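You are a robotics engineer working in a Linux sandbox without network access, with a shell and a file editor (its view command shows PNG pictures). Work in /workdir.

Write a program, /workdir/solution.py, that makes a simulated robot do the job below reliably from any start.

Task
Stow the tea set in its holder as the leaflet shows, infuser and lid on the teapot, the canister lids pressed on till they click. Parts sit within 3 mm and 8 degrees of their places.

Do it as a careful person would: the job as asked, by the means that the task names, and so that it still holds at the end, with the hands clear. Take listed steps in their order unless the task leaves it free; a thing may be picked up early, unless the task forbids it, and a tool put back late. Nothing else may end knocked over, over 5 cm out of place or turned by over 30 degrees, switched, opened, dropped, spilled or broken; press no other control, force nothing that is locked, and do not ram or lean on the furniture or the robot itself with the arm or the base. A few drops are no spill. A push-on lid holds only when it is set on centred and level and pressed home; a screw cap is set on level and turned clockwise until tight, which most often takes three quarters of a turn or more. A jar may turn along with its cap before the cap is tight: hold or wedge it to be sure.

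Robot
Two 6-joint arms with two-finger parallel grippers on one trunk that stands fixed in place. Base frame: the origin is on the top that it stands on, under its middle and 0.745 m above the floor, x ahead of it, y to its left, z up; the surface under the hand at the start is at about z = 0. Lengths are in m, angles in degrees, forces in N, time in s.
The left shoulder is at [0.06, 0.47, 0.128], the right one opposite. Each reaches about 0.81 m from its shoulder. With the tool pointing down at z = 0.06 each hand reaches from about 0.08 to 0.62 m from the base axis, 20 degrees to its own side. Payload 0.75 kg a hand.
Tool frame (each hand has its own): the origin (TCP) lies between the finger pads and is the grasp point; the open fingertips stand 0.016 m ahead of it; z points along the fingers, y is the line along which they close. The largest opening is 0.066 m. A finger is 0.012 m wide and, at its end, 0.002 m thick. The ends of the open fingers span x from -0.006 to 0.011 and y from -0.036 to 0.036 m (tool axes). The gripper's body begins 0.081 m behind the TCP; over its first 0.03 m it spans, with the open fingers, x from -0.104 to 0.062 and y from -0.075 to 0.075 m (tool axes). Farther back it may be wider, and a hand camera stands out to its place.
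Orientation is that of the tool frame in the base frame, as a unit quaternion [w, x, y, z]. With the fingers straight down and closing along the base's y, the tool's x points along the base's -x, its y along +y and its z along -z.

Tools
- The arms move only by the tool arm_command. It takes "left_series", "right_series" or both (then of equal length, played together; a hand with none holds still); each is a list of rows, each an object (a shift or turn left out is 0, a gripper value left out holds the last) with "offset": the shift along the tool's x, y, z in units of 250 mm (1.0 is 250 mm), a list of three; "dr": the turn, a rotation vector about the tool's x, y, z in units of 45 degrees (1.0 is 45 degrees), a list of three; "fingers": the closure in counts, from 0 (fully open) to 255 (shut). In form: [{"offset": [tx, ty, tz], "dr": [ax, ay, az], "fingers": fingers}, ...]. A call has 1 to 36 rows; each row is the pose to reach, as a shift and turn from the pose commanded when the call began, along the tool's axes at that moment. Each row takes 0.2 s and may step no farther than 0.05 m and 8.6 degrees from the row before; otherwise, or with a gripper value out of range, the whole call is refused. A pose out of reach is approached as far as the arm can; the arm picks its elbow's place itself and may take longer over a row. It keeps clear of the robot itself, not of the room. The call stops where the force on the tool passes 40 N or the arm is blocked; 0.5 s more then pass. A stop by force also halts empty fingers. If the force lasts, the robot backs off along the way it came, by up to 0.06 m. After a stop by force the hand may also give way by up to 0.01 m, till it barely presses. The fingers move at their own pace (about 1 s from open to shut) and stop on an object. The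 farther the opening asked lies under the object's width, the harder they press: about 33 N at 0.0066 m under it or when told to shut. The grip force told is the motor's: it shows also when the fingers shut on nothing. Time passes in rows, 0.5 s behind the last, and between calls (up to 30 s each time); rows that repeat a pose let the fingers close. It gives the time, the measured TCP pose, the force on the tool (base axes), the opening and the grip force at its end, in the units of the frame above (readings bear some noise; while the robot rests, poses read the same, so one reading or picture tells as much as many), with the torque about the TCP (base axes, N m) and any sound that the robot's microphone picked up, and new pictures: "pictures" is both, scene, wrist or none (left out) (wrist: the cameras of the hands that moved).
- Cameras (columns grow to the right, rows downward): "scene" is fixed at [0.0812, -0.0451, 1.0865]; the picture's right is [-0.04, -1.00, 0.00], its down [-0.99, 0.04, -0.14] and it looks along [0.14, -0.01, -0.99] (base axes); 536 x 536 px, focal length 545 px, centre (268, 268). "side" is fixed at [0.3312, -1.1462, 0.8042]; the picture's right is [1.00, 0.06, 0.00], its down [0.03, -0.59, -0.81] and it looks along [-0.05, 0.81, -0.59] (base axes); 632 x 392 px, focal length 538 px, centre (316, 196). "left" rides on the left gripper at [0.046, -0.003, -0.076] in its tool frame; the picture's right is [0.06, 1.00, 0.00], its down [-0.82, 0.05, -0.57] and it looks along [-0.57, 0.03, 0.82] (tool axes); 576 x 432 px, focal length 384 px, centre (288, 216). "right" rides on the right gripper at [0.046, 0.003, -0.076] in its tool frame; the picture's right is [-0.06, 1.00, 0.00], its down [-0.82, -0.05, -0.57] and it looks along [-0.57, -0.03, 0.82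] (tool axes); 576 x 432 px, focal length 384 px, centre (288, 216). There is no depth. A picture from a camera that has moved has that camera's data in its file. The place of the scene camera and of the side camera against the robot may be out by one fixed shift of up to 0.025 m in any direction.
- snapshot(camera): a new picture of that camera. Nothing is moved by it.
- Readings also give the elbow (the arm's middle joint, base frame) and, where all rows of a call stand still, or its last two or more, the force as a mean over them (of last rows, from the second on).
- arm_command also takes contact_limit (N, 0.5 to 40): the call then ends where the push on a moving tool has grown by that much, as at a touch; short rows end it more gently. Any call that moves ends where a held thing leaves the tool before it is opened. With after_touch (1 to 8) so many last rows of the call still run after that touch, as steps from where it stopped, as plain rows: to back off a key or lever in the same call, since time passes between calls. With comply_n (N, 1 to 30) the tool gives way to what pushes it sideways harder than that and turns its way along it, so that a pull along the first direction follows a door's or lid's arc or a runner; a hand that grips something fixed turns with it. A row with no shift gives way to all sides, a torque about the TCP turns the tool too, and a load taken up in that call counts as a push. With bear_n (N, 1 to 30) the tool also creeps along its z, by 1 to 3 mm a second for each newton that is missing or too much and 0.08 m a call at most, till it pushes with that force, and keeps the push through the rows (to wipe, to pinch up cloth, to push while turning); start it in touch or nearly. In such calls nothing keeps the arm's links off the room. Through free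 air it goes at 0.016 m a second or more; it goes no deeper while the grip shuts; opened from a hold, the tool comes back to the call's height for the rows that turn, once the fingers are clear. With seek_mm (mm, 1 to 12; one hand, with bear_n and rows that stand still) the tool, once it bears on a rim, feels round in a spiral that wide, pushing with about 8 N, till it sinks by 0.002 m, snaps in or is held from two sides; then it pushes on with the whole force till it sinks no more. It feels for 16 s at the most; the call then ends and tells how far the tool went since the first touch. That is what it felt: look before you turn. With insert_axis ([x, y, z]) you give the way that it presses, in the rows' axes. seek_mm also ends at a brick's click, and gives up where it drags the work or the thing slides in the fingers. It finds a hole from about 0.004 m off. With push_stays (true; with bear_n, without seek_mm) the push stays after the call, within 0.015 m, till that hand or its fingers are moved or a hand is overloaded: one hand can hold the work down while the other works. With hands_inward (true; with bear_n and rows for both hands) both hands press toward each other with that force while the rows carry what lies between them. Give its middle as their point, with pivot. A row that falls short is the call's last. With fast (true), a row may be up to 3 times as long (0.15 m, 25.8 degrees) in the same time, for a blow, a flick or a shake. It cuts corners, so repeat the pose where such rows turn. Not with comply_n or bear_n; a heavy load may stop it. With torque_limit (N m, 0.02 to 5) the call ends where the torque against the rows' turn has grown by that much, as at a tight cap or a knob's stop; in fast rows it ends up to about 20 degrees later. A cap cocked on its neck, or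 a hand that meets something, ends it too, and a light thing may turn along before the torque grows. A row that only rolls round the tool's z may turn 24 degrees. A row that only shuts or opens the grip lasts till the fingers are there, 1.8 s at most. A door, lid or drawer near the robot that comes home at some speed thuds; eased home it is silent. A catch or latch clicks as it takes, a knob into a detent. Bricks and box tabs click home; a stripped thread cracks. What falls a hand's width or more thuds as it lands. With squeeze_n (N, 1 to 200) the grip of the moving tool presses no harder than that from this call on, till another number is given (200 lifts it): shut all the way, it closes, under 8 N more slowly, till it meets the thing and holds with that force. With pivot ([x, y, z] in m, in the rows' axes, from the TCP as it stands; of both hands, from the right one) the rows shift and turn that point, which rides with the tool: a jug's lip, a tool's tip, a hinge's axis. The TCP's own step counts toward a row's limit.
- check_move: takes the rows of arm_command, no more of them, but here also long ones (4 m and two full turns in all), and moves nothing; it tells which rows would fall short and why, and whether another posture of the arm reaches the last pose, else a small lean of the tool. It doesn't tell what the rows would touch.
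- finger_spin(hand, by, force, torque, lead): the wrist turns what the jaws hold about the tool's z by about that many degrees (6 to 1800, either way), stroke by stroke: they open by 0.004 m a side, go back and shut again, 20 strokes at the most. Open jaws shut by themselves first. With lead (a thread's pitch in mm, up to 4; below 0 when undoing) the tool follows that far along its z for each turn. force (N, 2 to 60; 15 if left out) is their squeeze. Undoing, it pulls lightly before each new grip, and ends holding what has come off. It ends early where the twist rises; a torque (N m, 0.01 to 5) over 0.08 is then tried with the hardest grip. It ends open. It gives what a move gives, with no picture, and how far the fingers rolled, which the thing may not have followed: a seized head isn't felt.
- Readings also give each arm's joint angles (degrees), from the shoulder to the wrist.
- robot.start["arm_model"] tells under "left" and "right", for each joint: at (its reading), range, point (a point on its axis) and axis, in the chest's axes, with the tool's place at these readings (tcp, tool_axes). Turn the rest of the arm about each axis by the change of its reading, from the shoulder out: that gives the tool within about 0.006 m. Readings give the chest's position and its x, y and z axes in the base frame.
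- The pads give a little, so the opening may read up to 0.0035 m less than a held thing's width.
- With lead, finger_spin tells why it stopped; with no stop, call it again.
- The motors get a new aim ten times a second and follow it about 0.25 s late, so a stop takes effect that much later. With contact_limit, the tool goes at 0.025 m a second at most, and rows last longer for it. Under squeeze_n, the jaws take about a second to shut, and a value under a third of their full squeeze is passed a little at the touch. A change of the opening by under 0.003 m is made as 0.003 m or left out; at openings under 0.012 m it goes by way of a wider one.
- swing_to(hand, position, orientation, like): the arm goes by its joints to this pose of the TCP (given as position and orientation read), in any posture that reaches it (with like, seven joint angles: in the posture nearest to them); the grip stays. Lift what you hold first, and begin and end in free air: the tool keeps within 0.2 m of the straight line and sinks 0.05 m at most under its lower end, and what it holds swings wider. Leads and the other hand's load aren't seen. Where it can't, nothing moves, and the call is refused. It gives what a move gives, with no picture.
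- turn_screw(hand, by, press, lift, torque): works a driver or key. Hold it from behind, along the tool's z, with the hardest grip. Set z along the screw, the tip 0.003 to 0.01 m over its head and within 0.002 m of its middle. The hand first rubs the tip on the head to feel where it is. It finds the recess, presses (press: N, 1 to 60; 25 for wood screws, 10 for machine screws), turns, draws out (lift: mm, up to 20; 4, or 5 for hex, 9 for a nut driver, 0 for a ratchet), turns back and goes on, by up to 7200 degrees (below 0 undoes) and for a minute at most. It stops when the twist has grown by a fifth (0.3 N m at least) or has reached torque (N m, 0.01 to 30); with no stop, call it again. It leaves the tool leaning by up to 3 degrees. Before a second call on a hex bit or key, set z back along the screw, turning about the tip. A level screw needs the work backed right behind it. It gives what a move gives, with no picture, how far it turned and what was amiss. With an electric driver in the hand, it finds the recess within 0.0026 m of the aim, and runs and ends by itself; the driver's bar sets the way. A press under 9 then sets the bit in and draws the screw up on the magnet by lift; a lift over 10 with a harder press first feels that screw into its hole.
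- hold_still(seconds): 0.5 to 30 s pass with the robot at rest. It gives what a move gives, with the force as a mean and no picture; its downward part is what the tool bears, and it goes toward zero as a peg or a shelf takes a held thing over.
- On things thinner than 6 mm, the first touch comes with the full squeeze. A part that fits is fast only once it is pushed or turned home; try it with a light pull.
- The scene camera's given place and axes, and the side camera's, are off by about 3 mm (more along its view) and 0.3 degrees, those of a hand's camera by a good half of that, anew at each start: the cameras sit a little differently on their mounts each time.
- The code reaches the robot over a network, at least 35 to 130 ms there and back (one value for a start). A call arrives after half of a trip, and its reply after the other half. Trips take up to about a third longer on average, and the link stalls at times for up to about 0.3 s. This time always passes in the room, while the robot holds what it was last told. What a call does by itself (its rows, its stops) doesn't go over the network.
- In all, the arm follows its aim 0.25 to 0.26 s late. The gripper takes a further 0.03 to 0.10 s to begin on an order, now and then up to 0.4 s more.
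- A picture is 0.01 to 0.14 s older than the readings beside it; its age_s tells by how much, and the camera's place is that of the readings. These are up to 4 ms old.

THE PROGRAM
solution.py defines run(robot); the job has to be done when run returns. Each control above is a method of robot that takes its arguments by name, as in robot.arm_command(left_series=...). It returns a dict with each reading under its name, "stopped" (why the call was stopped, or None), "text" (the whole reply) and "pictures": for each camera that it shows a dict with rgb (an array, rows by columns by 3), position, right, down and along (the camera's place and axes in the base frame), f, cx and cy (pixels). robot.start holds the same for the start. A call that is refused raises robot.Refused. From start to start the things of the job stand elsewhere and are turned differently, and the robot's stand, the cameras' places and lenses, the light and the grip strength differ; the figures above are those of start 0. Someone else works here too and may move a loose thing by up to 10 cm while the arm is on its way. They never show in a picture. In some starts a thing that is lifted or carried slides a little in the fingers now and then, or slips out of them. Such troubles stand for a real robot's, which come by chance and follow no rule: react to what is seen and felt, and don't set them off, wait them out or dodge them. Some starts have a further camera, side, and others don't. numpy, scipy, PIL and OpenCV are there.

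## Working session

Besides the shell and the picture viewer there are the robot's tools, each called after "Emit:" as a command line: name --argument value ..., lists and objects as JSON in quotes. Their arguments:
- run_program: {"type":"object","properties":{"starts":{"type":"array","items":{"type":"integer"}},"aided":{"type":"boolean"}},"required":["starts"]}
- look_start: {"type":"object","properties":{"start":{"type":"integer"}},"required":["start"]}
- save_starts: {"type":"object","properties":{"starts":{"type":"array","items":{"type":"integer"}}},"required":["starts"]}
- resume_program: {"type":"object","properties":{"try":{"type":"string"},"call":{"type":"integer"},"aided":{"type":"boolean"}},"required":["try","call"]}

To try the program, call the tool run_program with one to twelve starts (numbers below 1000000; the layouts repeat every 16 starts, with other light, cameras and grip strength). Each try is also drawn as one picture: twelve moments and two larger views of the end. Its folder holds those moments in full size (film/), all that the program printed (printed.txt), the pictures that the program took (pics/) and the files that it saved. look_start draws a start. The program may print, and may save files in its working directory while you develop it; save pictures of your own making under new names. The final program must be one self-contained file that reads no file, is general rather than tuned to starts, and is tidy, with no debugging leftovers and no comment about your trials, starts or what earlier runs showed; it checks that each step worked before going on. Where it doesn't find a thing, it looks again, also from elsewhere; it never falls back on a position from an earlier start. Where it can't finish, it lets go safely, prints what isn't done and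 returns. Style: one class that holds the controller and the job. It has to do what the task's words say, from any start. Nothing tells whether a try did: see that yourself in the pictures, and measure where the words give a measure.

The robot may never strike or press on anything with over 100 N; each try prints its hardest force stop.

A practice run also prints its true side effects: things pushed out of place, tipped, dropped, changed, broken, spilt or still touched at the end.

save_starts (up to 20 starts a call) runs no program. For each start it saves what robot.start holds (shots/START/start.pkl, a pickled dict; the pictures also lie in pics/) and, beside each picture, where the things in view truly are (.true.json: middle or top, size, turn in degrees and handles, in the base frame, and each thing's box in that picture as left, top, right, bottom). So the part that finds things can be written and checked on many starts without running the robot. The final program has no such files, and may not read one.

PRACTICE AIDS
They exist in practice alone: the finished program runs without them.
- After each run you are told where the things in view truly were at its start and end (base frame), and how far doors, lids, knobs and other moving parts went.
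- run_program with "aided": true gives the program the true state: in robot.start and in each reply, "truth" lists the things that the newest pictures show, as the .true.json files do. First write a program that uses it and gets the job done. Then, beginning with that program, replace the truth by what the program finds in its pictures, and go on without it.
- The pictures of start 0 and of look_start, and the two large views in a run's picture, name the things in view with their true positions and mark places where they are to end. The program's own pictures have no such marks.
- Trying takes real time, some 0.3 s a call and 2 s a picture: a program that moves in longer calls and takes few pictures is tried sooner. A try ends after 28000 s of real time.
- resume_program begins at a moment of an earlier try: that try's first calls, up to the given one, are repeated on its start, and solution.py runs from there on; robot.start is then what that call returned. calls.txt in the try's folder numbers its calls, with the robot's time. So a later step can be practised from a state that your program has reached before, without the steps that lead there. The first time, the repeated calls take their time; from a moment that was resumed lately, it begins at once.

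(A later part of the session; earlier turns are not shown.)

```bash
cd /workdir; cat src/c_edges.py src/d_kinds.py
```

```text
# ------------------------------------------------------------------------------- edge matching

def camera_pose(picture):
    u, _, v = np.linalg.svd(np.array([picture["right"], picture["down"], picture["along"]], float).T)
    return frame(picture["position"], u @ v)


def make_view(picture, pose):
    """A picture made ready for matching, taken from `pose`."""
    rgb = cv2.GaussianBlur(picture["rgb"].astype(np.float32), (0, 0), 0.7)
    return Record(rgb=rgb, pose=pose, f=picture["f"], centre=np.array([picture["cx"], picture["cy"]], float),
                  hidden=np.zeros(rgb.shape[:2], np.uint8), strength=None)


def project(view, points):
    local = (np.asarray(points) - view.pose[:3, 3]) @ view.pose[:3, :3]
    return view.centre + view.f * local[..., :2] / np.maximum(local[..., 2:], 0.005)


def on_level(view, pixels, height):
    """Where the rays through the pixels meet a level plane."""
    flat = (np.asarray(pixels, float) - view.centre) / view.f
    rays = np.concatenate([flat, np.ones(flat.shape[:-1] + (1,))], -1) @ view.pose[:3, :3].T
    return view.pose[:3, 3] + rays * (height - view.pose[2, 3]) / np.minimum(rays[..., 2:], -1e-3)


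def sample(image, pixels):
    """Bilinear samples of an image at a two-dimensional array of pixels."""
    return cv2.remap(image, (pixels - 0.5).astype(np.float32), None, cv2.INTER_LINEAR,
                     borderMode=cv2.BORDER_REPLICATE)


def in_sight(view, pixels, border=3):
    rows, columns = view.hidden.shape
    u, v = pixels[..., 0], pixels[..., 1]
    inside = (u > border) & (u < columns - border) & (v > border) & (v < rows - border)
    return inside & (view.hidden[np.clip(v, 0, rows - 1).astype(int), np.clip(u, 0, columns - 1).astype(int)] == 0)


def hide(view, points, margin):
    """Marks what lies behind the convex hull of the points as not to be seen."""
    points = points[(points - view.pose[:3, 3]) @ view.pose[:3, 2] > 0.005]
    if len(points):
        hull = cv2.convexHull(np.clip(project(view, points), -20000, 20000).astype(np.int32))
        cv2.fillConvexPoly(view.hidden, hull, 1)
        cv2.polylines(view.hidden, [hull], True, 1, max(2 * margin, 1))


def edge_strength(view):
    """How clearly an edge runs across each of eight directions, 0 to 1, for every pixel."""
    if view.strength is None:
        dx, dy = (cv2.Sobel(np.log(view.rgb + 20), cv2.CV_32F, *order) * 0.375 for order in ((1, 0), (0, 1)))
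        xx, xy, yy = ((a * b).sum(2) for a, b in ((dx, dx), (dx, dy), (dy, dy)))
        maps = []
        for angle in np.arange(8) * np.pi / 8:
            c, s = np.cos(angle), np.sin(angle)
            across, along = c * c * xx + 2 * c * s * xy + s * s * yy, s * s * xx - 2 * c * s * xy + c * c * yy
            maps.append(cv2.GaussianBlur(np.maximum(across - along, 0) / (xx + yy + 0.04), (0, 0), 0.8))
        view.strength = np.array(maps)
    return view.strength


def outline_in(view, shape, pose, pivot):
    """The shape's edge points as pixels, with their normals and their change for a small twist."""
    points, tangents = shape.outline(carried(inv(pose), view.pose[:3, 3]))
    world = carried(pose, points)
    pixels = project(view, world)
    along = unit(project(view, world + 1e-4 * tangents @ pose[:3, :3].T) - pixels)
    motions = [np.broadcast_to(axis, world.shape) for axis in np.eye(3)]
    motions += [np.cross(axis, world - pivot) for axis in np.eye(3)]
    change = np.stack([(project(view, world + 1e-5 * motion) - pixels) / 1e-5 for motion in motions], -1)
    ahead = (world - view.pose[:3, 3]) @ view.pose[:3, 2] > 0.02
    return pixels[ahead], np.c_[-along[:, 1], along[:, 0]][ahead], change[ahead]


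def search_edges(view, shape, spread, pivot):
    """Coarse search within twice the spread for the twist that matches the edges best."""
    pixels, normals, change = outline_in(view, shape, np.eye(4), pivot)
    rows, columns = view.hidden.shape
    near = np.flatnonzero(np.all(abs(pixels - view.centre) < view.centre + 30, 1))
    if len(near) < 12:
        return np.zeros(6)
    near = near[np.linspace(0, len(near) - 1, min(len(near), 110)).astype(int)]
    pixels, normals, change = pixels[near], normals[near], change[near] * spread
    _, sizes, ways = np.linalg.svd(np.einsum("nk,nkj->nj", normals, change), full_matrices=False)
    counts = np.clip(np.round(2 * sizes[:3] / np.sqrt(len(near)) / 1.2), 0, 40).astype(int)
    while np.prod(2 * counts + 1) > 20000:
        counts = counts * 7 // 8
    steps = np.stack(np.meshgrid(*[np.arange(-n, n + 1) * 2 / max(n, 1) for n in counts]), -1).reshape(-1, 3)
    moved = (steps @ (change @ ways[:3].T).reshape(-1, 3).T).astype(np.float32).reshape(len(steps), -1, 2) + pixels
    u, v = np.clip(moved[..., 0], 0, columns - 1).astype(int), np.clip(moved[..., 1], 0, rows - 1).astype(int)
    direction = np.round(np.arctan2(normals[:, 1], normals[:, 0]) * 8 / np.pi).astype(int) % 8
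    score = np.where(in_sight(view, moved), edge_strength(view)[direction, v, u], 0.15).mean(1)
    return steps[np.argmax(score - 0.004 * (steps ** 2).sum(1))] @ ways[:3] * spread


def nearest_edges(view, pixels, normals, reach, rising):
    """Offset and clearness of the edge near each pixel; with `rising`, only where red rises."""
    offsets = np.arange(-reach - 2, reach + 2.01, 0.5)
    profile = sample(view.rgb, pixels[:, None] + offsets[:, None] * normals[:, None])
    step = profile[:, 4:] - profile[:, :-4]
    step = np.maximum(1.7 * step[..., 0], 0) if rising else norm(step, axis=2)
    left, middle, right = step[:, :-2], step[:, 1:-1], step[:, 2:]
    offsets = offsets[3:-3]
    contrast = (middle >= left) * (middle > right) * middle / (profile[:, 3:-3].mean(2) + 20)
    merit = contrast / (contrast + 0.3) * np.exp(-0.5 * (offsets / reach) ** 2)
    best = np.arange(len(pixels)), merit.argmax(1)
    bend = np.minimum(left[best] - 2 * middle[best] + right[best], -1e-6)
    found = offsets[best[1]] + np.clip(0.25 * (left[best] - right[best]) / bend, -0.5, 0.5)
    return found, contrast[best] ** 2 / (contrast[best] ** 2 + 0.1 ** 2)


def fit_edges(view, shape, guess, spread, pivot=None, search=True, reach=4, restarts=0):
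    """Fits the shape's pose to the picture's edges, held to the guess by the spread.

    The spread is a shift (mm) and a turn (degrees) about the pivot, in the shape's own axes. Gives the
    pose, the share of the visible outline that lies on edges and the number of visible points.
    Restarts free a fit that has caught on a neighbouring edge.
    """
    def settle(twist, reach):
        for reach in [r for r in (20, 16, 12, 9, 7, 5, 4, 3, 3, 2, 2) if r <= reach]:
            pixels, normals, change = outline_in(view, shape, twisted(np.eye(4), twist, pivot), pivot + twist[:3])
            seen = in_sight(view, pixels)
            if seen.sum() < 12:
                return Record(pose=guess, support=0.0, merit=-1.0, seen=0)
            slope = np.einsum("nk,nkj->nj", normals[seen], change[seen])
            offsets, clear = nearest_edges(view, pixels[seen], normals[seen], reach, shape.rising)
            step = np.zeros(6)
            for scale in (0.6, 0.4, 0.3):
                weight = 0.5 * clear / (1 + ((offsets - slope @ step) / (scale * reach)) ** 2) ** 2
                step = np.linalg.solve((slope.T * weight) @ slope + np.diag(spread ** -2),
                                       (slope.T * weight) @ offsets - twist / spread ** 2)
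            twist = twist + step
        support = np.mean(clear / (1 + (abs(offsets - slope @ step) / 1.1) ** 4))
        return Record(pose=guess @ twisted(np.eye(4), twist, pivot), support=support, seen=int(seen.sum()),
                      merit=support - 0.006 * np.sum((twist / spread) ** 2), twist=twist, slope=slope * spread)

    spread = np.maximum(np.r_[MM * np.array(spread[:3]), DEG * np.array(spread[3:])], 1e-7)
    pivot = np.zeros(3) if pivot is None else carried(inv(guess), pivot)
    if search:
        edge_strength(view)
    view = Record(**{**vars(view), "pose": inv(guess) @ view.pose})
    best = settle(search_edges(view, shape, spread, pivot) if search else np.zeros(6), reach)
    for number, kick in enumerate(np.random.default_rng(0).normal(size=(restarts * bool(best.seen), 6))):
        scatter = np.linalg.cholesky(inv(best.slope.T @ best.slope / (8 * best.seen) + np.eye(6)))
        fit = settle(best.twist + spread * (scatter @ kick), 4) if number else settle(np.zeros(6), reach)
        best = max(best, fit, key=lambda fit: fit.merit)
    return best


# --------------------------------------------------------------------------------- the tea set

def tongs_shape():
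    """Two tapering slats on edge that meet at -x. Their short ends count as much as a good part of their length."""
    def edge(line, side, height):
        return line_edges(MM * np.array([(x, side * y, height) for x, y in line]), MM * (0.5 if line in ends else 4))

    outer, inner = [(-70, 3.65), (70, 10.85)], [(-42, 0.5), (70, 8.55)]
    ends = [(-70, 0), (-70, 3.3)], [(70, 8.7), (70, 10.7)]
    tops = [edge(line, side, 16) for line in (outer, inner, *ends) for side in (1, -1)]

    def outline(eye):
        if eye[2] < 0.008:
            points, tangents = outline(eye * (1, 1, -1) + 0.0161 * UP)
            return points * (1, 1, -1) + 0.016 * UP, tangents * (1, 1, -1)
        near, steepness = np.copysign(1, eye[1]), (eye[2] - 0.008) / max(abs(eye[1]), MM)
        pieces = tops if steepness > 0.3 else [edge(outer, near, 16)]
        if steepness < 0.7:
            pieces = pieces + [line_edges(MM * np.array([(x, near * y, 0), (x, near * y, 16)]), 1.5 * MM) for x, y in outer]
        return joined(pieces + [edge(outer, near, 0)] * int(abs(eye[1]) > 0.02)
                      + [edge(end, side, 0) for end in ends for side in (1, -1) if eye[0] / MM / end[0][0] > 1.15])

    body = MM * np.array([(x, side * y, z) for x, y in np.linspace(*outer, 15) for side in (1, -1) for z in (0, 16)])
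    return Record(outline=outline, rising=False, body=body, hull=body, radius=0.006, height=0.016, ring=None)


def hold(tip, width, at=(0, 0, 0), roll=0, turns=None, steepest=140):
    """A way to grip a part (mm and degrees), in axes that may be shifted and rolled about the part's x.

    `tip` is the height of the fingertips, `width` the opening and `steepest` the most that the fingers may lean.
    Unless any will do, `turns` are the headings from which the fingers may come.
    """
    return Record(tip=tip * MM, width=width * MM, axes=frame(MM * np.array(at), rotation_of((roll * DEG, 0, 0))),
                  turns=turns, steepest=steepest)


def by_its_ends(shape):
    """The hold on base and rim, for a part that lies close alongside something."""
    height, foot = shape.height / MM, norm(shape.body[0]) / MM
    return hold(foot - 11, height, (0, 0, height / 2), -90, either_way())


def kind(shape, colour, *holds, posts=()):
    """How a kind of part looks and is gripped. It goes to its place by the first hold; the others serve after a fall.

    `posts` are the x, radius and top of what juts out (mm).
    """
    return Record(shape=shape, colour=colour, holds=holds, round=not holds[0].turns,
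                  posts=MM * np.array(posts, float).reshape(-1, 3))


def either_way(*turns):
    return (0, 180) + tuple(end + side * turn for turn in turns for end in (0, 180) for side in (1, -1))


TEAPOT = turned_shape([(20, 0), (27.8, 7.9), (29.7, 20.6), (27.7, 34.6), (20, 45)], [(17.76, 45.3)],
                      tubes=[[(28, 33.9, 3.1), (46.6, 39, 3.1), (52.3, 26.5, 3.1), (43.1, 13.2, 3.1), (28, 10.7, 3.1)],
                             [(-28, 26, 5.7), (-39.1, 30.6, 4.9), (-47.3, 43.5, 3.4)]])
INFUSER = turned_shape([(14, 0), (15.8, 3.5), (15.8, 27.8), (20.35, 27.81), (20.35, 38)],
                       [(14.6, 38), (20.35, 38), (13.35, 36.8)])
TEAPOT_LID = turned_shape([(10.6, 0), (12.2, 1.5), (12.2, 7), (20.65, 7.01), (20.65, 7.3), (5.1, 14.5), (6.55, 16.4),
                           (6.55, 24.2), (4, 26)], [(20.65, 7.3)])
PITCHER = turned_shape([(18, 0), (24.5, 7), (24.7, 26), (21.6, 47.9), (23.35, 60)], [(23.35, 60)],
                       lip=((0, 2, 6, 14, 25, 40), (5.6, 5.4, 4.3, 2.2, 0.6, 0)))
CANISTER = turned_shape([(20.1, 0), (21.4, 1.2), (21.4, 50), (18.4, 50.01), (18.4, 60)], [(17.85, 60), (21.4, 50)])
CANISTER_LID = turned_shape([(22.5, 0), (22.5, 15.3), (21.7, 16.3)], [(21.7, 16.3), (22.5, 0), (20.2, 0), (20.2, 10)],
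                            hollow=(20.4, 10.2))
AROMA_CUP = turned_shape([(12.8, 0), (15.5, 5), (16.1, 30), (16.45, 50)], [(13.35, 50), (16.45, 50)])
TASTING_CUP = turned_shape([(16, 0), (22.4, 7.7), (23.7, 22), (24.35, 36)], [(24.35, 36), (21.3, 36)])
# Red and blue against green, in logarithms and relative to the table. White, steel and black are plain.
TINTS = {"plain": (0.12, -0.08), "green": (-0.05, -0.2), "blue": (-0.12, 0.2), "clay": (0.42, -0.18), "gold": (0.26, -0.55)}
KINDS = {
    "teapot": kind(TEAPOT, "clay", hold(20, 59.5, turns=either_way(15, 30)), by_its_ends(TEAPOT),
                   posts=[(43, 12, 42), (-41, 11, 46)]),
    "infuser": kind(INFUSER, "plain", hold(30.5, 40.5), hold(10, 31.5), by_its_ends(INFUSER)),
    "teapot lid": kind(TEAPOT_LID, "clay", hold(15, 13, steepest=60), hold(1, 41)),
    "pitcher": kind(PITCHER, "blue", hold(23, 49, turns=either_way(15, 30, 45)), hold(23, 49), by_its_ends(PITCHER)),
    "black canister": kind(CANISTER, "plain", hold(32, 42.5)),
    "gold canister": kind(CANISTER, "gold", hold(32, 42.5)),
    "black lid": kind(CANISTER_LID, "plain", hold(3.5, 45)),
    "gold lid": kind(CANISTER_LID, "gold", hold(3.5, 45)),
    "aroma cup": kind(AROMA_CUP, "plain", hold(32, 32), hold(15, 32), by_its_ends(AROMA_CUP)),
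    "tasting cup": kind(TASTING_CUP, "green", hold(21, 48), by_its_ends(TASTING_CUP)),
    "tongs": kind(tongs_shape(), "clay", hold(8, 14.5, turns=either_way()),
                  hold(2.5, 16, (-35, -5.5, 8), -90, either_way()),
                  *[hold(8, 14.5 + x / 10, (x, 0, 0), roll, either_way()) for x in (-50, 35) for roll in (0, 18, -18)],
                  posts=[(x, 9 + x / 18, 16) for x in range(-63, 64, 14)]),
}
# The tongs go in heel first: tilted, and a little toward their tips.
TONGS_ENDS, HEEL_FIRST = np.array([(-0.07, 0, 0), (0.07, 0, 0)]), frame((0.0025, 0, 0.0061), about_y(-5 * DEG))


def place(kind, depth, pocket=None, yaw=0, on=None, height=None):
    """A place in a pocket of the holder or `on` another part; the part sinks in by `depth` (mm)."""
    x, y = POCKETS[pocket][:2] if pocket in POCKETS else pocket or (0, 0)
    return Record(kind=kind, depth=depth * MM, on=on,
                  pose=standing(x, y, HOLDER_TOP - depth * MM if on is None else height * MM, yaw * DEG))


# In the leaflet's order.
PLACES = {
    "teapot": place("teapot", 18, "teapot", yaw=-90),
    "infuser": place("infuser", 28, on="teapot", height=17),
    "teapot lid": place("teapot lid", 7, on="infuser", height=31),
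    "pitcher": place("pitcher", 18, "pitcher", yaw=-90),
    **{name: place(name, 18, name) for name in ("black canister", "gold canister")},
    **{f"{colour} lid": place(f"{colour} lid", 10, on=f"{colour} canister", height=50) for colour in ("black", "gold")},
    **{f"aroma cup {n}": place("aroma cup", 18, f"aroma cup {n}") for n in range(4)},
    **{f"tasting cup {n}": place("tasting cup", 14, f"tasting cup {n}") for n in range(4)},
    "tongs": place("tongs", 6, (-0.096, 0), yaw=-90),
}
```

```bash
cd /workdir; cat src/e_room.py src/f_finding.py
```

```text
# ------------------------------------------------------------------------------------ the room

# For the table, y is counted from its middle. Its left end is against a wall, and an urn stands beyond its right end.
TABLE_HALF, BACK_WALL, URN = 0.66, 0.685, np.array([0.6, -0.95, 0.25, 0.6])
TABLE_CELLS = np.array([(x, y, 0) for x in np.arange(-0.03, 0.65, 0.02) for y in np.arange(-0.6, 0.61, 0.02)])
BETWEEN_ARMS, BEFORE_ARM = (0.17, 0, 0), {"left": (0.25, 0.24, 0), "right": (0.25, -0.24, 0)}
PAD, FINGERTIP = np.array([0.003, 0, 0.010]), np.array([0.003, 0, 0.016])
FULL_OPENING = 0.066
FINGER_EDGES = np.vstack([np.linspace(tip, root, 9) for tip, root in (
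    ((8.3, 0, 16), (16, 7, -60)), ((-1.6, 0, 16), (-29, 8, -60)),
    ((8.3, 3.4, 16), (23, 35, -60)), ((-1.6, 3.4, 16), (-29, 30, -60)))] + [[(26, 42, -46), (26, 20, -46), (-15, 42, -46)]])
GRIPPER_BODY = MM * np.array(
    [(x, y, z) for z in (-81, -111) for x in (-40, -13, 13, 40) for y in range(-75, 76, 25)]
    + [(x, y, z) for z in (-81, -111) for x in (-104, -82, -60, 65) for y in (-28, 0, 28)]
    + [(64, y, -64) for y in (-22, 0, 22)]
    + [(45 * x, 45 * y, z) for z in (-150, -200) for x, y in ((1, 0), (-1, 0), (0, 1), (0, -1))], float)
UPPER_ARM_TOP = np.array([(x, y, 0.3) for x in (-0.015, 0.08) for y in (-0.055, 0.055)])
# Posts are upright cylinders: x, y, radius, top. These are the camera mast and the feet of the arms.
ROBOT_POSTS = np.array([(0, 0, 0.058, 0.085), (-0.005, 0, 0.04, 0.9)] + [
    (x, y, radius, top) for y in (0.47, -0.47)
    for x, radius, top in ((0.06, 0.112, 0.015), (0.06, 0.088, 0.12), (0.06, 0.076, 0.19), (-0.08, 0.085, 0.095))])


def stands_on_table(thing):
    return tilt_of(thing.pose) < 3 * DEG and thing.pose[2, 3] < 0.006


def middle_of(kind, pose):
    return carried(pose, KINDS[kind].shape.height / 2 * UP)


def posts_of(thing):
    kind, pose = KINDS[thing.kind], thing.pose
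    radius, height = kind.shape.radius, kind.shape.height
    if tilt_of(pose) < 15 * DEG:
        posts = np.vstack([(0, radius, height), kind.posts])
        tops = carried(pose, posts[:, :1] * (1, 0, 0) + posts[:, 2:] * UP)
        return np.c_[tops[:, :2], posts[:, 1], tops[:, 2]]
    points = carried(pose, kind.shape.hull)
    return np.c_[points[:, :2], np.full(len(points), 4 * MM), np.full(len(points), points[:, 2].max())]


def clearance(room, points):
    """Each point's distance from the holder, the leaflet, the posts and the walls."""
    def outside(*gaps):
        gaps = np.array(gaps)
        return np.where(gaps.max(0) > 0, norm(np.maximum(gaps, 0), axis=0), gaps.max(0))

    posts = outside(norm(points[:, None, :2] - room.posts[:, :2], axis=2) - room.posts[:, 2], points[:, 2:] - room.posts[:, 3])
    x, y, z = carried(inv(room.leaflet), points).T
    leaflet = outside(z * np.sin(LEAFLET_LEAN) - x * np.cos(LEAFLET_LEAN), abs(y) - room.leaflet_half, z - 0.285) - 8 * MM
    x, y, z = carried(inv(room.holder), points).T
    holder = outside(abs(x) - HOLDER_HALF[0], abs(y) - HOLDER_HALF[1], z - HOLDER_TOP)
    return np.min([posts.min(1), leaflet, holder, BACK_WALL - points[:, 0], room.left_wall - points[:, 1]], 0)


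def over_holder(holder, points, margin=0.0):
    return np.all(abs(carried(inv(holder), points)[..., :2]) < HOLDER_HALF + margin, -1)


def wall_gap(left_wall, hand, joints):
    """The room between the left wall and the top of the upper arm, which swings out behind the shoulder."""
    return left_wall - SHOULDER[hand][1] - (UPPER_ARM_TOP @ (about_z(joints[0]) @ about_y(joints[1]))[1]).max()


def hand_clearance(room, hand, pose, joints, opening, load=None):
    """The least room left round the arm, its gripper and the points of a load (in tool axes).

    The fingertips may come close to the table and to the holder's top.
    """
    fingers = carried(pose, np.vstack(on_fingers(FINGER_EDGES, opening)))
    body = carried(pose, GRIPPER_BODY)
    upper_arm = about_z(joints[0]) @ about_y(joints[1] + ELBOW_BEND)[:, 2]
    elbow = SHOULDER[hand] + UPPER_ARM * upper_arm
    forearm = np.linspace(elbow, pose[:3, 3] - HAND_LENGTH * pose[:3, 2], 5)
    along = np.clip((body - SHOULDER[hand]) @ upper_arm, 0, UPPER_ARM)
    on_holder = over_holder(room.holder, fingers)
    above = fingers[:, 2] - HOLDER_TOP * on_holder
    fingers[:, 2] += on_holder * np.clip(0.015 - above, 0, 0.015) * (above > -MM)
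    gaps = [clearance(room, np.vstack([fingers, body])).min(), above.min() + 0.012 * (above.min() > -MM),
            body[:, 2].min() - 0.005, clearance(room, forearm).min() - 0.04, wall_gap(room.left_wall, hand, joints),
            norm(body - SHOULDER[hand] - np.outer(along, upper_arm), axis=1).min() - 0.04]
    if load is not None:
        load = carried(pose, load)
        gaps += [clearance(room, load).min(), load[:, 2].min()]
    return min(gaps)


LEANS, STEEP_LEANS, MOST_SLANT = (0, 10, 18, 25, 32), tuple(range(39, 141, 7)), 62
HOVER, SLIDE_ROOM = 0.018, 0.006


def slant_of(tool):
    """How far the fingers point away from straight down, in degrees."""
    return 180 - tilt_of(tool) / DEG


def leans_for(hold, *poses):
    """The leans of the fingers (degrees) that may suit a thing in all these poses, each with the least slant it takes."""
    tilts = np.array([tilt_of(pose @ hold.axes) / DEG for pose in poses])
    leans = [lean for lean in LEANS + STEEP_LEANS * bool(tilts.max() > 20)
             if lean <= hold.steepest and abs(lean - tilts).max() < MOST_SLANT]
    return [(signed, norm(lean - tilts)) for lean in sorted(leans, key=lambda lean: norm(lean - tilts)) for signed in {lean, -lean}]


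def grip_on(hold, turn, lean):
    """The tool's pose in the thing's axes."""
    rotation = pointing_down(turn, lean)
    return hold.axes @ frame((hold.tip + 0.006 * np.cos(lean) + 0.005 * abs(np.sin(lean))) * UP - rotation @ PAD, rotation)


def backed_off(kind, grip, gap):
    """The grip drawn back along the fingers till their tips are so far clear of the thing."""
    near = kind.shape.body[abs(kind.shape.body[:, 0] - carried(grip, PAD)[0]) < 0.035]
    return grip @ frame((0, 0, carried(inv(grip), near)[:, 2].min() - FINGERTIP[2] - gap))


def look_at(kind, grip):
    """The pose behind a grip from which the camera has the whole thing in view."""
    length = np.ptp(kind.shape.hull[:, 0])
    return backed_off(kind, grip, 0.026 + 0.4 * length) @ frame((max(0.4 * length - 0.015, 0), 0, 0))


def facing(arm, target, heading, lean, distance):
    """The tool's pose from which the camera has the target at that distance, well ahead of the fingers."""
    rotation = pointing_down(heading, lean)
    return frame(target - distance * pointing_down(heading, lean + 20 * DEG)[:, 2] - rotation @ arm.mount[:3, 3], rotation)


def stations(kind, pose, grip, height):
    """The tool's poses in taking or leaving a thing: at the grip, so far above it, and looking on."""
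    return [pose @ grip, raised(pose @ grip, height), pose @ look_at(kind, grip)]


def wide(hold):
    return min(hold.width + 0.016, FULL_OPENING)


def loose(hold):
    return min(hold.width + 0.009, FULL_OPENING)


# ------------------------------------------------------------------------------------- finding

def top_view(view, height, corner, size, step):
    """The picture laid out on a level plane: the points, their colours, and which of them are in sight."""
    x, y = np.meshgrid(corner[0] + step * np.arange(size[0]), corner[1] + step * np.arange(size[1]), indexing="ij")
    points = np.stack([x, y, np.full(x.shape, height)], -1)
    pixels = project(view, points)
    return points, sample(view.rgb, pixels), in_sight(view, pixels)


def find_holder(view, filled=()):
    """The best fit of the holder to the scene camera's picture: a wooden board with the pockets' outlines."""
    step = 4 * MM
    points, colours, seen = top_view(view, HOLDER_TOP, (0, -0.5), (175, 250), step)
    warmth = np.log((colours[..., 0] + 5) / (colours[..., 2] + 5)) * seen
    wood = np.clip((warmth - 0.25) / 0.25, 0, 1).astype(np.float32)
    offsets = step * np.stack(np.meshgrid(*[np.arange(-56, 57)] * 2, indexing="ij"), -1)
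    guesses = []
    for yaw in DEG * np.arange(-45, 46, 5):
        beyond = np.max(abs(offsets @ about_z(yaw)[:2, :2]) - HOLDER_HALF, -1)
        match = cv2.filter2D(wood, -1, np.float32((beyond < 0) * 2 - (beyond < 0.02)), borderType=cv2.BORDER_CONSTANT)
        guesses.append((match.max(), yaw, points.reshape(-1, 3)[match.argmax()]))
    fits = [fit_edges(view, holder_shape(filled), standing(x, y, 0, yaw), (8, 8, 15, 0.1, 0.1, 3), reach=4, restarts=3)
            for _, yaw, (x, y, _) in sorted(guesses, key=lambda guess: -guess[0])[:3]]
    return max(fits, key=lambda fit: fit.support)


def find_leaflet(view, holder):
    """The foot of the leaflet, which leans behind the holder, or None."""
    shape = flat_shape(np.vstack([LEAFLET_CORNERS, LEAFLET_CORNERS[:1]]) / MM, spacing=8, rising=True)
    fits = [fit_edges(view, shape, standing(x, holder[1, 3] + y, holder[2, 3]), (10, 12, 2, 0.1, 1, 1.5), reach=4)
            for x in (0.51, 0.54) for y in np.linspace(-0.1, 0.1, 9)]
    best = max(fits, key=lambda fit: fit.support)
    return best.pose if best.support > 0.7 else None


def find_table_end(view):
    """The y at which the table's blue gives way to the wall, or None."""
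    points, colours, seen = top_view(view, 0, (0.2, 0.55), (240, 160), 2 * MM)
    blueness = np.log((colours[..., 2] + 5) / (colours[..., 0] + 5))
    both = seen[:, :-4] & seen[:, 4:]
    drop = (np.clip(blueness[:, :-4] - blueness[:, 4:], -0.3, 0.3) * both).sum(0) / np.maximum(both.sum(0), 40)
    return points[0, drop.argmax() + 2, 1] if drop.max() > 0.08 else None


def in_full_view(view, spots):
    """Whether a thing that stands on each spot would show whole, near and from well above."""
    round_about = np.vstack([ring_edges(0.03, height, 6)[0] for height in (0, 0.05)])
    rays = view.pose[:3, 3] - spots
    return (in_sight(view, project(view, spots[:, None] + round_about)).all(1)
            & (norm(rays, axis=1) < 0.48) & (unit(rays)[:, 2] > 0.65))


def masked(view):
    """A copy of the view in which more may be hidden."""
    edge_strength(view)
    return Record(**{**vars(view), "hidden": view.hidden.copy()})


def pixels_within(view, points):
    """Marks the pixels in sight within the convex hull of the points."""
    marked = Record(**{**vars(view), "hidden": np.zeros_like(view.hidden)})
    hide(marked, points, 0)
    return marked.hidden > view.hidden


def table_colour(view):
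    """The colour of the table in this picture, taken from the bluer half of what is in sight of it."""
    _, colours, seen = top_view(view, 0, (-0.05, -0.6), (140, 240), 5 * MM)
    colours = colours[seen] if seen.sum() > 20 else view.rgb[::8, ::8].reshape(-1, 3)
    blueness = (colours[:, 2] + 6) / (colours[:, 0] + 6)
    return np.median(colours[blueness >= np.median(blueness)], 0)


def tint_of(colours, table):
    """Red and blue against green, in logarithms and relative to the table."""
    logs = np.log((colours + 4) / (table + 4))
    return logs[..., [0, 2]] - logs[..., 1:2]


def colour_at(view, kind, pose, table):
    """The name of the colour that shows where a part of this kind would be.

    A canister's tea does not count, and its shoulder counts as much as its side, which mirrors the table.
    """
    inside = pixels_within(view, carried(pose, kind.shape.body))
    patches = [view.rgb[inside]]
    if kind.shape is CANISTER:
        shoulder = carried(pose, ring_edges(0.0199, 0.05, 60)[0])
        pixels = project(view, shoulder[np.argsort(norm(shoulder - view.pose[:3, 3], axis=1))[:26]])
        patches = [view.rgb[inside & ~pixels_within(view, carried(pose, ring_edges(0.019, CANISTER.height, 16)[0]))],
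                   sample(view.rgb, pixels[None])[0][in_sight(view, pixels)]]
    tint = np.mean([tint_of(patch.mean(0), table) for patch in patches if len(patch)] or [np.zeros(2)], 0)
    return min(TINTS, key=lambda name: norm(tint - TINTS[name]))


def colour_fits(view, kind, pose):
    """Tells the black canister and its lid from the gold ones, which have the same shapes."""
    return kind.shape not in (CANISTER, CANISTER_LID) or (
        (colour_at(view, kind, pose, table_colour(view)) in ("gold", "clay")) == (kind.colour == "gold"))


def upright_guesses(view, table):
    """Where parts may stand on the table, by the rings of their tops; the tongs as a long brown streak."""
    level, eye = 0.02, view.pose[2, 3]
    middle = on_level(view, view.centre * (1, 0.7), level)[:2]
    points, colours, seen = top_view(view, level, middle - 0.28, (560, 560), MM)
    dx, dy = (cv2.Sobel(np.log(colours + 20), cv2.CV_32F, *order) * 0.375 for order in ((0, 1), (1, 0)))
    xx, xy, yy = ((a * b).sum(2) for a, b in ((dx, dx), (dx, dy), (dy, dy)))
    fields = [field * seen / (xx + yy + 0.02) for field in (xx - yy, 2 * xy)]
    x, y = np.meshgrid(*[np.arange(-45, 46)] * 2, indexing="ij")
    for name, kind in KINDS.items():
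        if kind.shape.ring is not None:
            radius, height = kind.shape.ring
            ring = np.exp(-0.5 * ((np.hypot(x, y) - radius / MM * (eye - level) / (eye - height)) / 0.9) ** 2)
            match = sum(cv2.filter2D(field, -1, np.float32(ring / ring.sum() * wave(2 * np.arctan2(y, x))),
                                     borderType=cv2.BORDER_CONSTANT) for field, wave in zip(fields, (np.cos, np.sin)))
            peaks = points[(match == cv2.dilate(match, np.ones((15, 15)))) & (match > 0.36)]
            yield from ((name, standing(*spot[:2])) for spot in on_level(view, project(view, peaks), height))
    brown = cv2.morphologyEx(np.uint8(seen & (tint_of(colours, table)[..., 0] > 0.27)), cv2.MORPH_CLOSE, np.ones((5, 5)))
    for contour in cv2.findContours(brown, cv2.RETR_EXTERNAL, cv2.CHAIN_APPROX_SIMPLE)[0]:
        (column, row), (width, length), angle = cv2.minAreaRect(contour)
        if 115 < max(width, length) < 165 and min(width, length) < 45:
            spot = on_level(view, project(view, points[0, 0] + MM * np.array([row, column, 0])), 0.012)
            yield "tongs", standing(*spot[:2], 0, (90 * (width > length) - angle) * DEG)


def fit_any_turn(view, name, guess, spread):
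    """Fits a part whose turn about its upright axis is not known."""
    kind = KINDS[name]
    if kind.round:
        return fit_edges(view, kind.shape, guess, (*spread, 0), reach=3, restarts=2)
    fits = [fit_edges(view, kind.shape, guess @ standing(0, 0, 0, turn * DEG), (*spread, 3.5), reach=3)
            for turn in range(0, 360, 180 if name == "tongs" else 10)]
    best = max(fits, key=lambda fit: fit.support)
    return fit_edges(view, kind.shape, best.pose, (1, 1, 0.5, 0.1, 0.1, 6), search=False, reach=3, restarts=4)


def share_in_sight(view, thing):
    return in_sight(view, project(view, carried(thing.pose, KINDS[thing.kind].shape.hull))).mean()


def evidence(fit, chance=0.25):
    """How many more of a fit's points lie on edges than would by chance."""
    return fit.seen * (fit.support - chance)


def spot_things(view):
    """The parts that stand on the table; of rival readings of one spot, that with the most edges."""
    table, found = table_colour(view), []
    for name, guess in upright_guesses(view, table):
        if name == "tongs" or colour_at(view, KINDS[name], guess, table) == KINDS[name].colour:
            fit = fit_any_turn(view, name, guess, (6 if name == "tongs" else 2, 2, 1.2, 0.3, 0.3))
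            if fit.support > 0.48:
                found.append(Record(kind=name, pose=fit.pose, place=None, evidence=evidence(fit), doubtful=False))
    kept = []
    for thing in sorted(found, key=lambda thing: -thing.evidence):
        tops = [project(view, carried(each.pose, KINDS[each.kind].shape.height * UP)) for each in [thing] + kept]
        if all(norm(tops[0] - top) > 0.025 * view.f / norm(thing.pose[:3, 3] - view.pose[:3, 3]) for top in tops[1:]):
            kept.append(thing)
    return [thing for thing in kept if share_in_sight(view, thing) > 0.85]


LYING = 85
RESTING_TILTS = (0, 33, 60, LYING, 132, 180)


def resting(name, spot, rotation):
    """The pose of a part that is turned so, with its middle over the spot and touching the spot's level."""
    pose = frame(spot - middle_of(name, frame(rotation=rotation)), rotation)
    return raised(pose, spot[2] - carried(pose, KINDS[name].shape.body)[:, 2].min())


def stands_up(name, tilt):
    """Whether a part that is let go at this tilt (degrees) falls back onto its foot."""
    shape = KINDS[name].shape
    return tilt * DEG < 0.9 * np.arctan2(norm(shape.body[0]), shape.height / 2)


def tipped(name, tilt, step):
    """The rotations of a part that is rolled so far about its x, for every so many degrees of heading."""
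    headings = range(0, 360, 360 if KINDS[name].round and not tilt % 180 else step)
    return [about_z(heading * DEG) @ about_y(tilt * DEG) @ about_z(np.pi / 2) for heading in headings]


def hide_holder_edges(view, holder):
    for depth in (0, 0.015, HOLDER_TOP):
        pixels, normals, _ = outline_in(view, holder_shape(), raised(holder, -depth), np.zeros(3))
        strokes = np.clip(pixels[:, None] + np.array([[6], [-6]]) * (normals[:, None, ::-1] * (1, -1)), -999, 999)
        cv2.polylines(view.hidden, strokes.astype(np.int32), False, 1, 4)


def strange_spots(view, holder):
    """The spots on the table or the holder round which the edges in sight crowd most."""
    crowd = cv2.GaussianBlur(np.maximum(edge_strength(view).max(0) - 0.3, 0) * (view.hidden == 0), (0, 0), 20)
    peaks = np.argwhere(((crowd == cv2.dilate(crowd, np.ones((41, 41)))) & (crowd > 0.004))[10:-10, 10:-10]) + 10
    for row, column in sorted(peaks, key=lambda peak: -crowd[tuple(peak)]):
        high, low = (on_level(view, (column, row), level + 0.02) - 0.02 * UP for level in (HOLDER_TOP, 0))
        yield high if over_holder(holder, high) else low


def fit_tumbled(view, name, guess, spread, **options):
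    """Fits a part in any pose; the spread holds in the base's axes, about the part's middle.

    Points that show in one spot count once, or else any straight edge would pass for a rim seen edge on.
    """
    def outline(eye):
        points, tangents = KINDS[name].shape.outline(carried(inv(within), eye))
        points = carried(within, points)
        across = unit(points - eye) @ np.linalg.svd(eye[None])[2][1:].T * norm(eye)
        _, single = np.unique(np.round(across / (2 * MM)) @ (1, 1000), return_index=True)
        return points[single], tangents[single] @ within[:3, :3].T

    middle = frame(middle_of(name, guess))
    within = inv(middle) @ guess
    fit = fit_edges(view, Record(outline=outline, rising=False), middle, spread, **options)
    fit.pose = fit.pose @ within
    return fit


def fit_stray(view, name, spot):
    """The best few fits of a part that may have come to rest in any way near the spot; in the holder it may have sunk."""
    tongs, sunk = name == "tongs", 6 * (spot[2] > 0.01)
    tilts = (0, 90) if tongs else range(0, 181, 18) if sunk else RESTING_TILTS
    guesses = [resting(name, spot - sunk * MM * UP, rotation) for tilt in tilts
               for rotation in tipped(name, tilt, 15 if tongs or not tilt else 30)]
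    fits = [fit_tumbled(view, name, guess, (*[25 if tongs else 11] * 2, 1.5 + sunk, 6, 6, 8)) for guess in guesses]
    return sorted((fit_tumbled(view, name, fit.pose, (4, 4, 1 + sunk / 2, 5, 5, 6), restarts=6)
                   for fit in sorted(fits, key=evidence)[-6:]), key=evidence)
```

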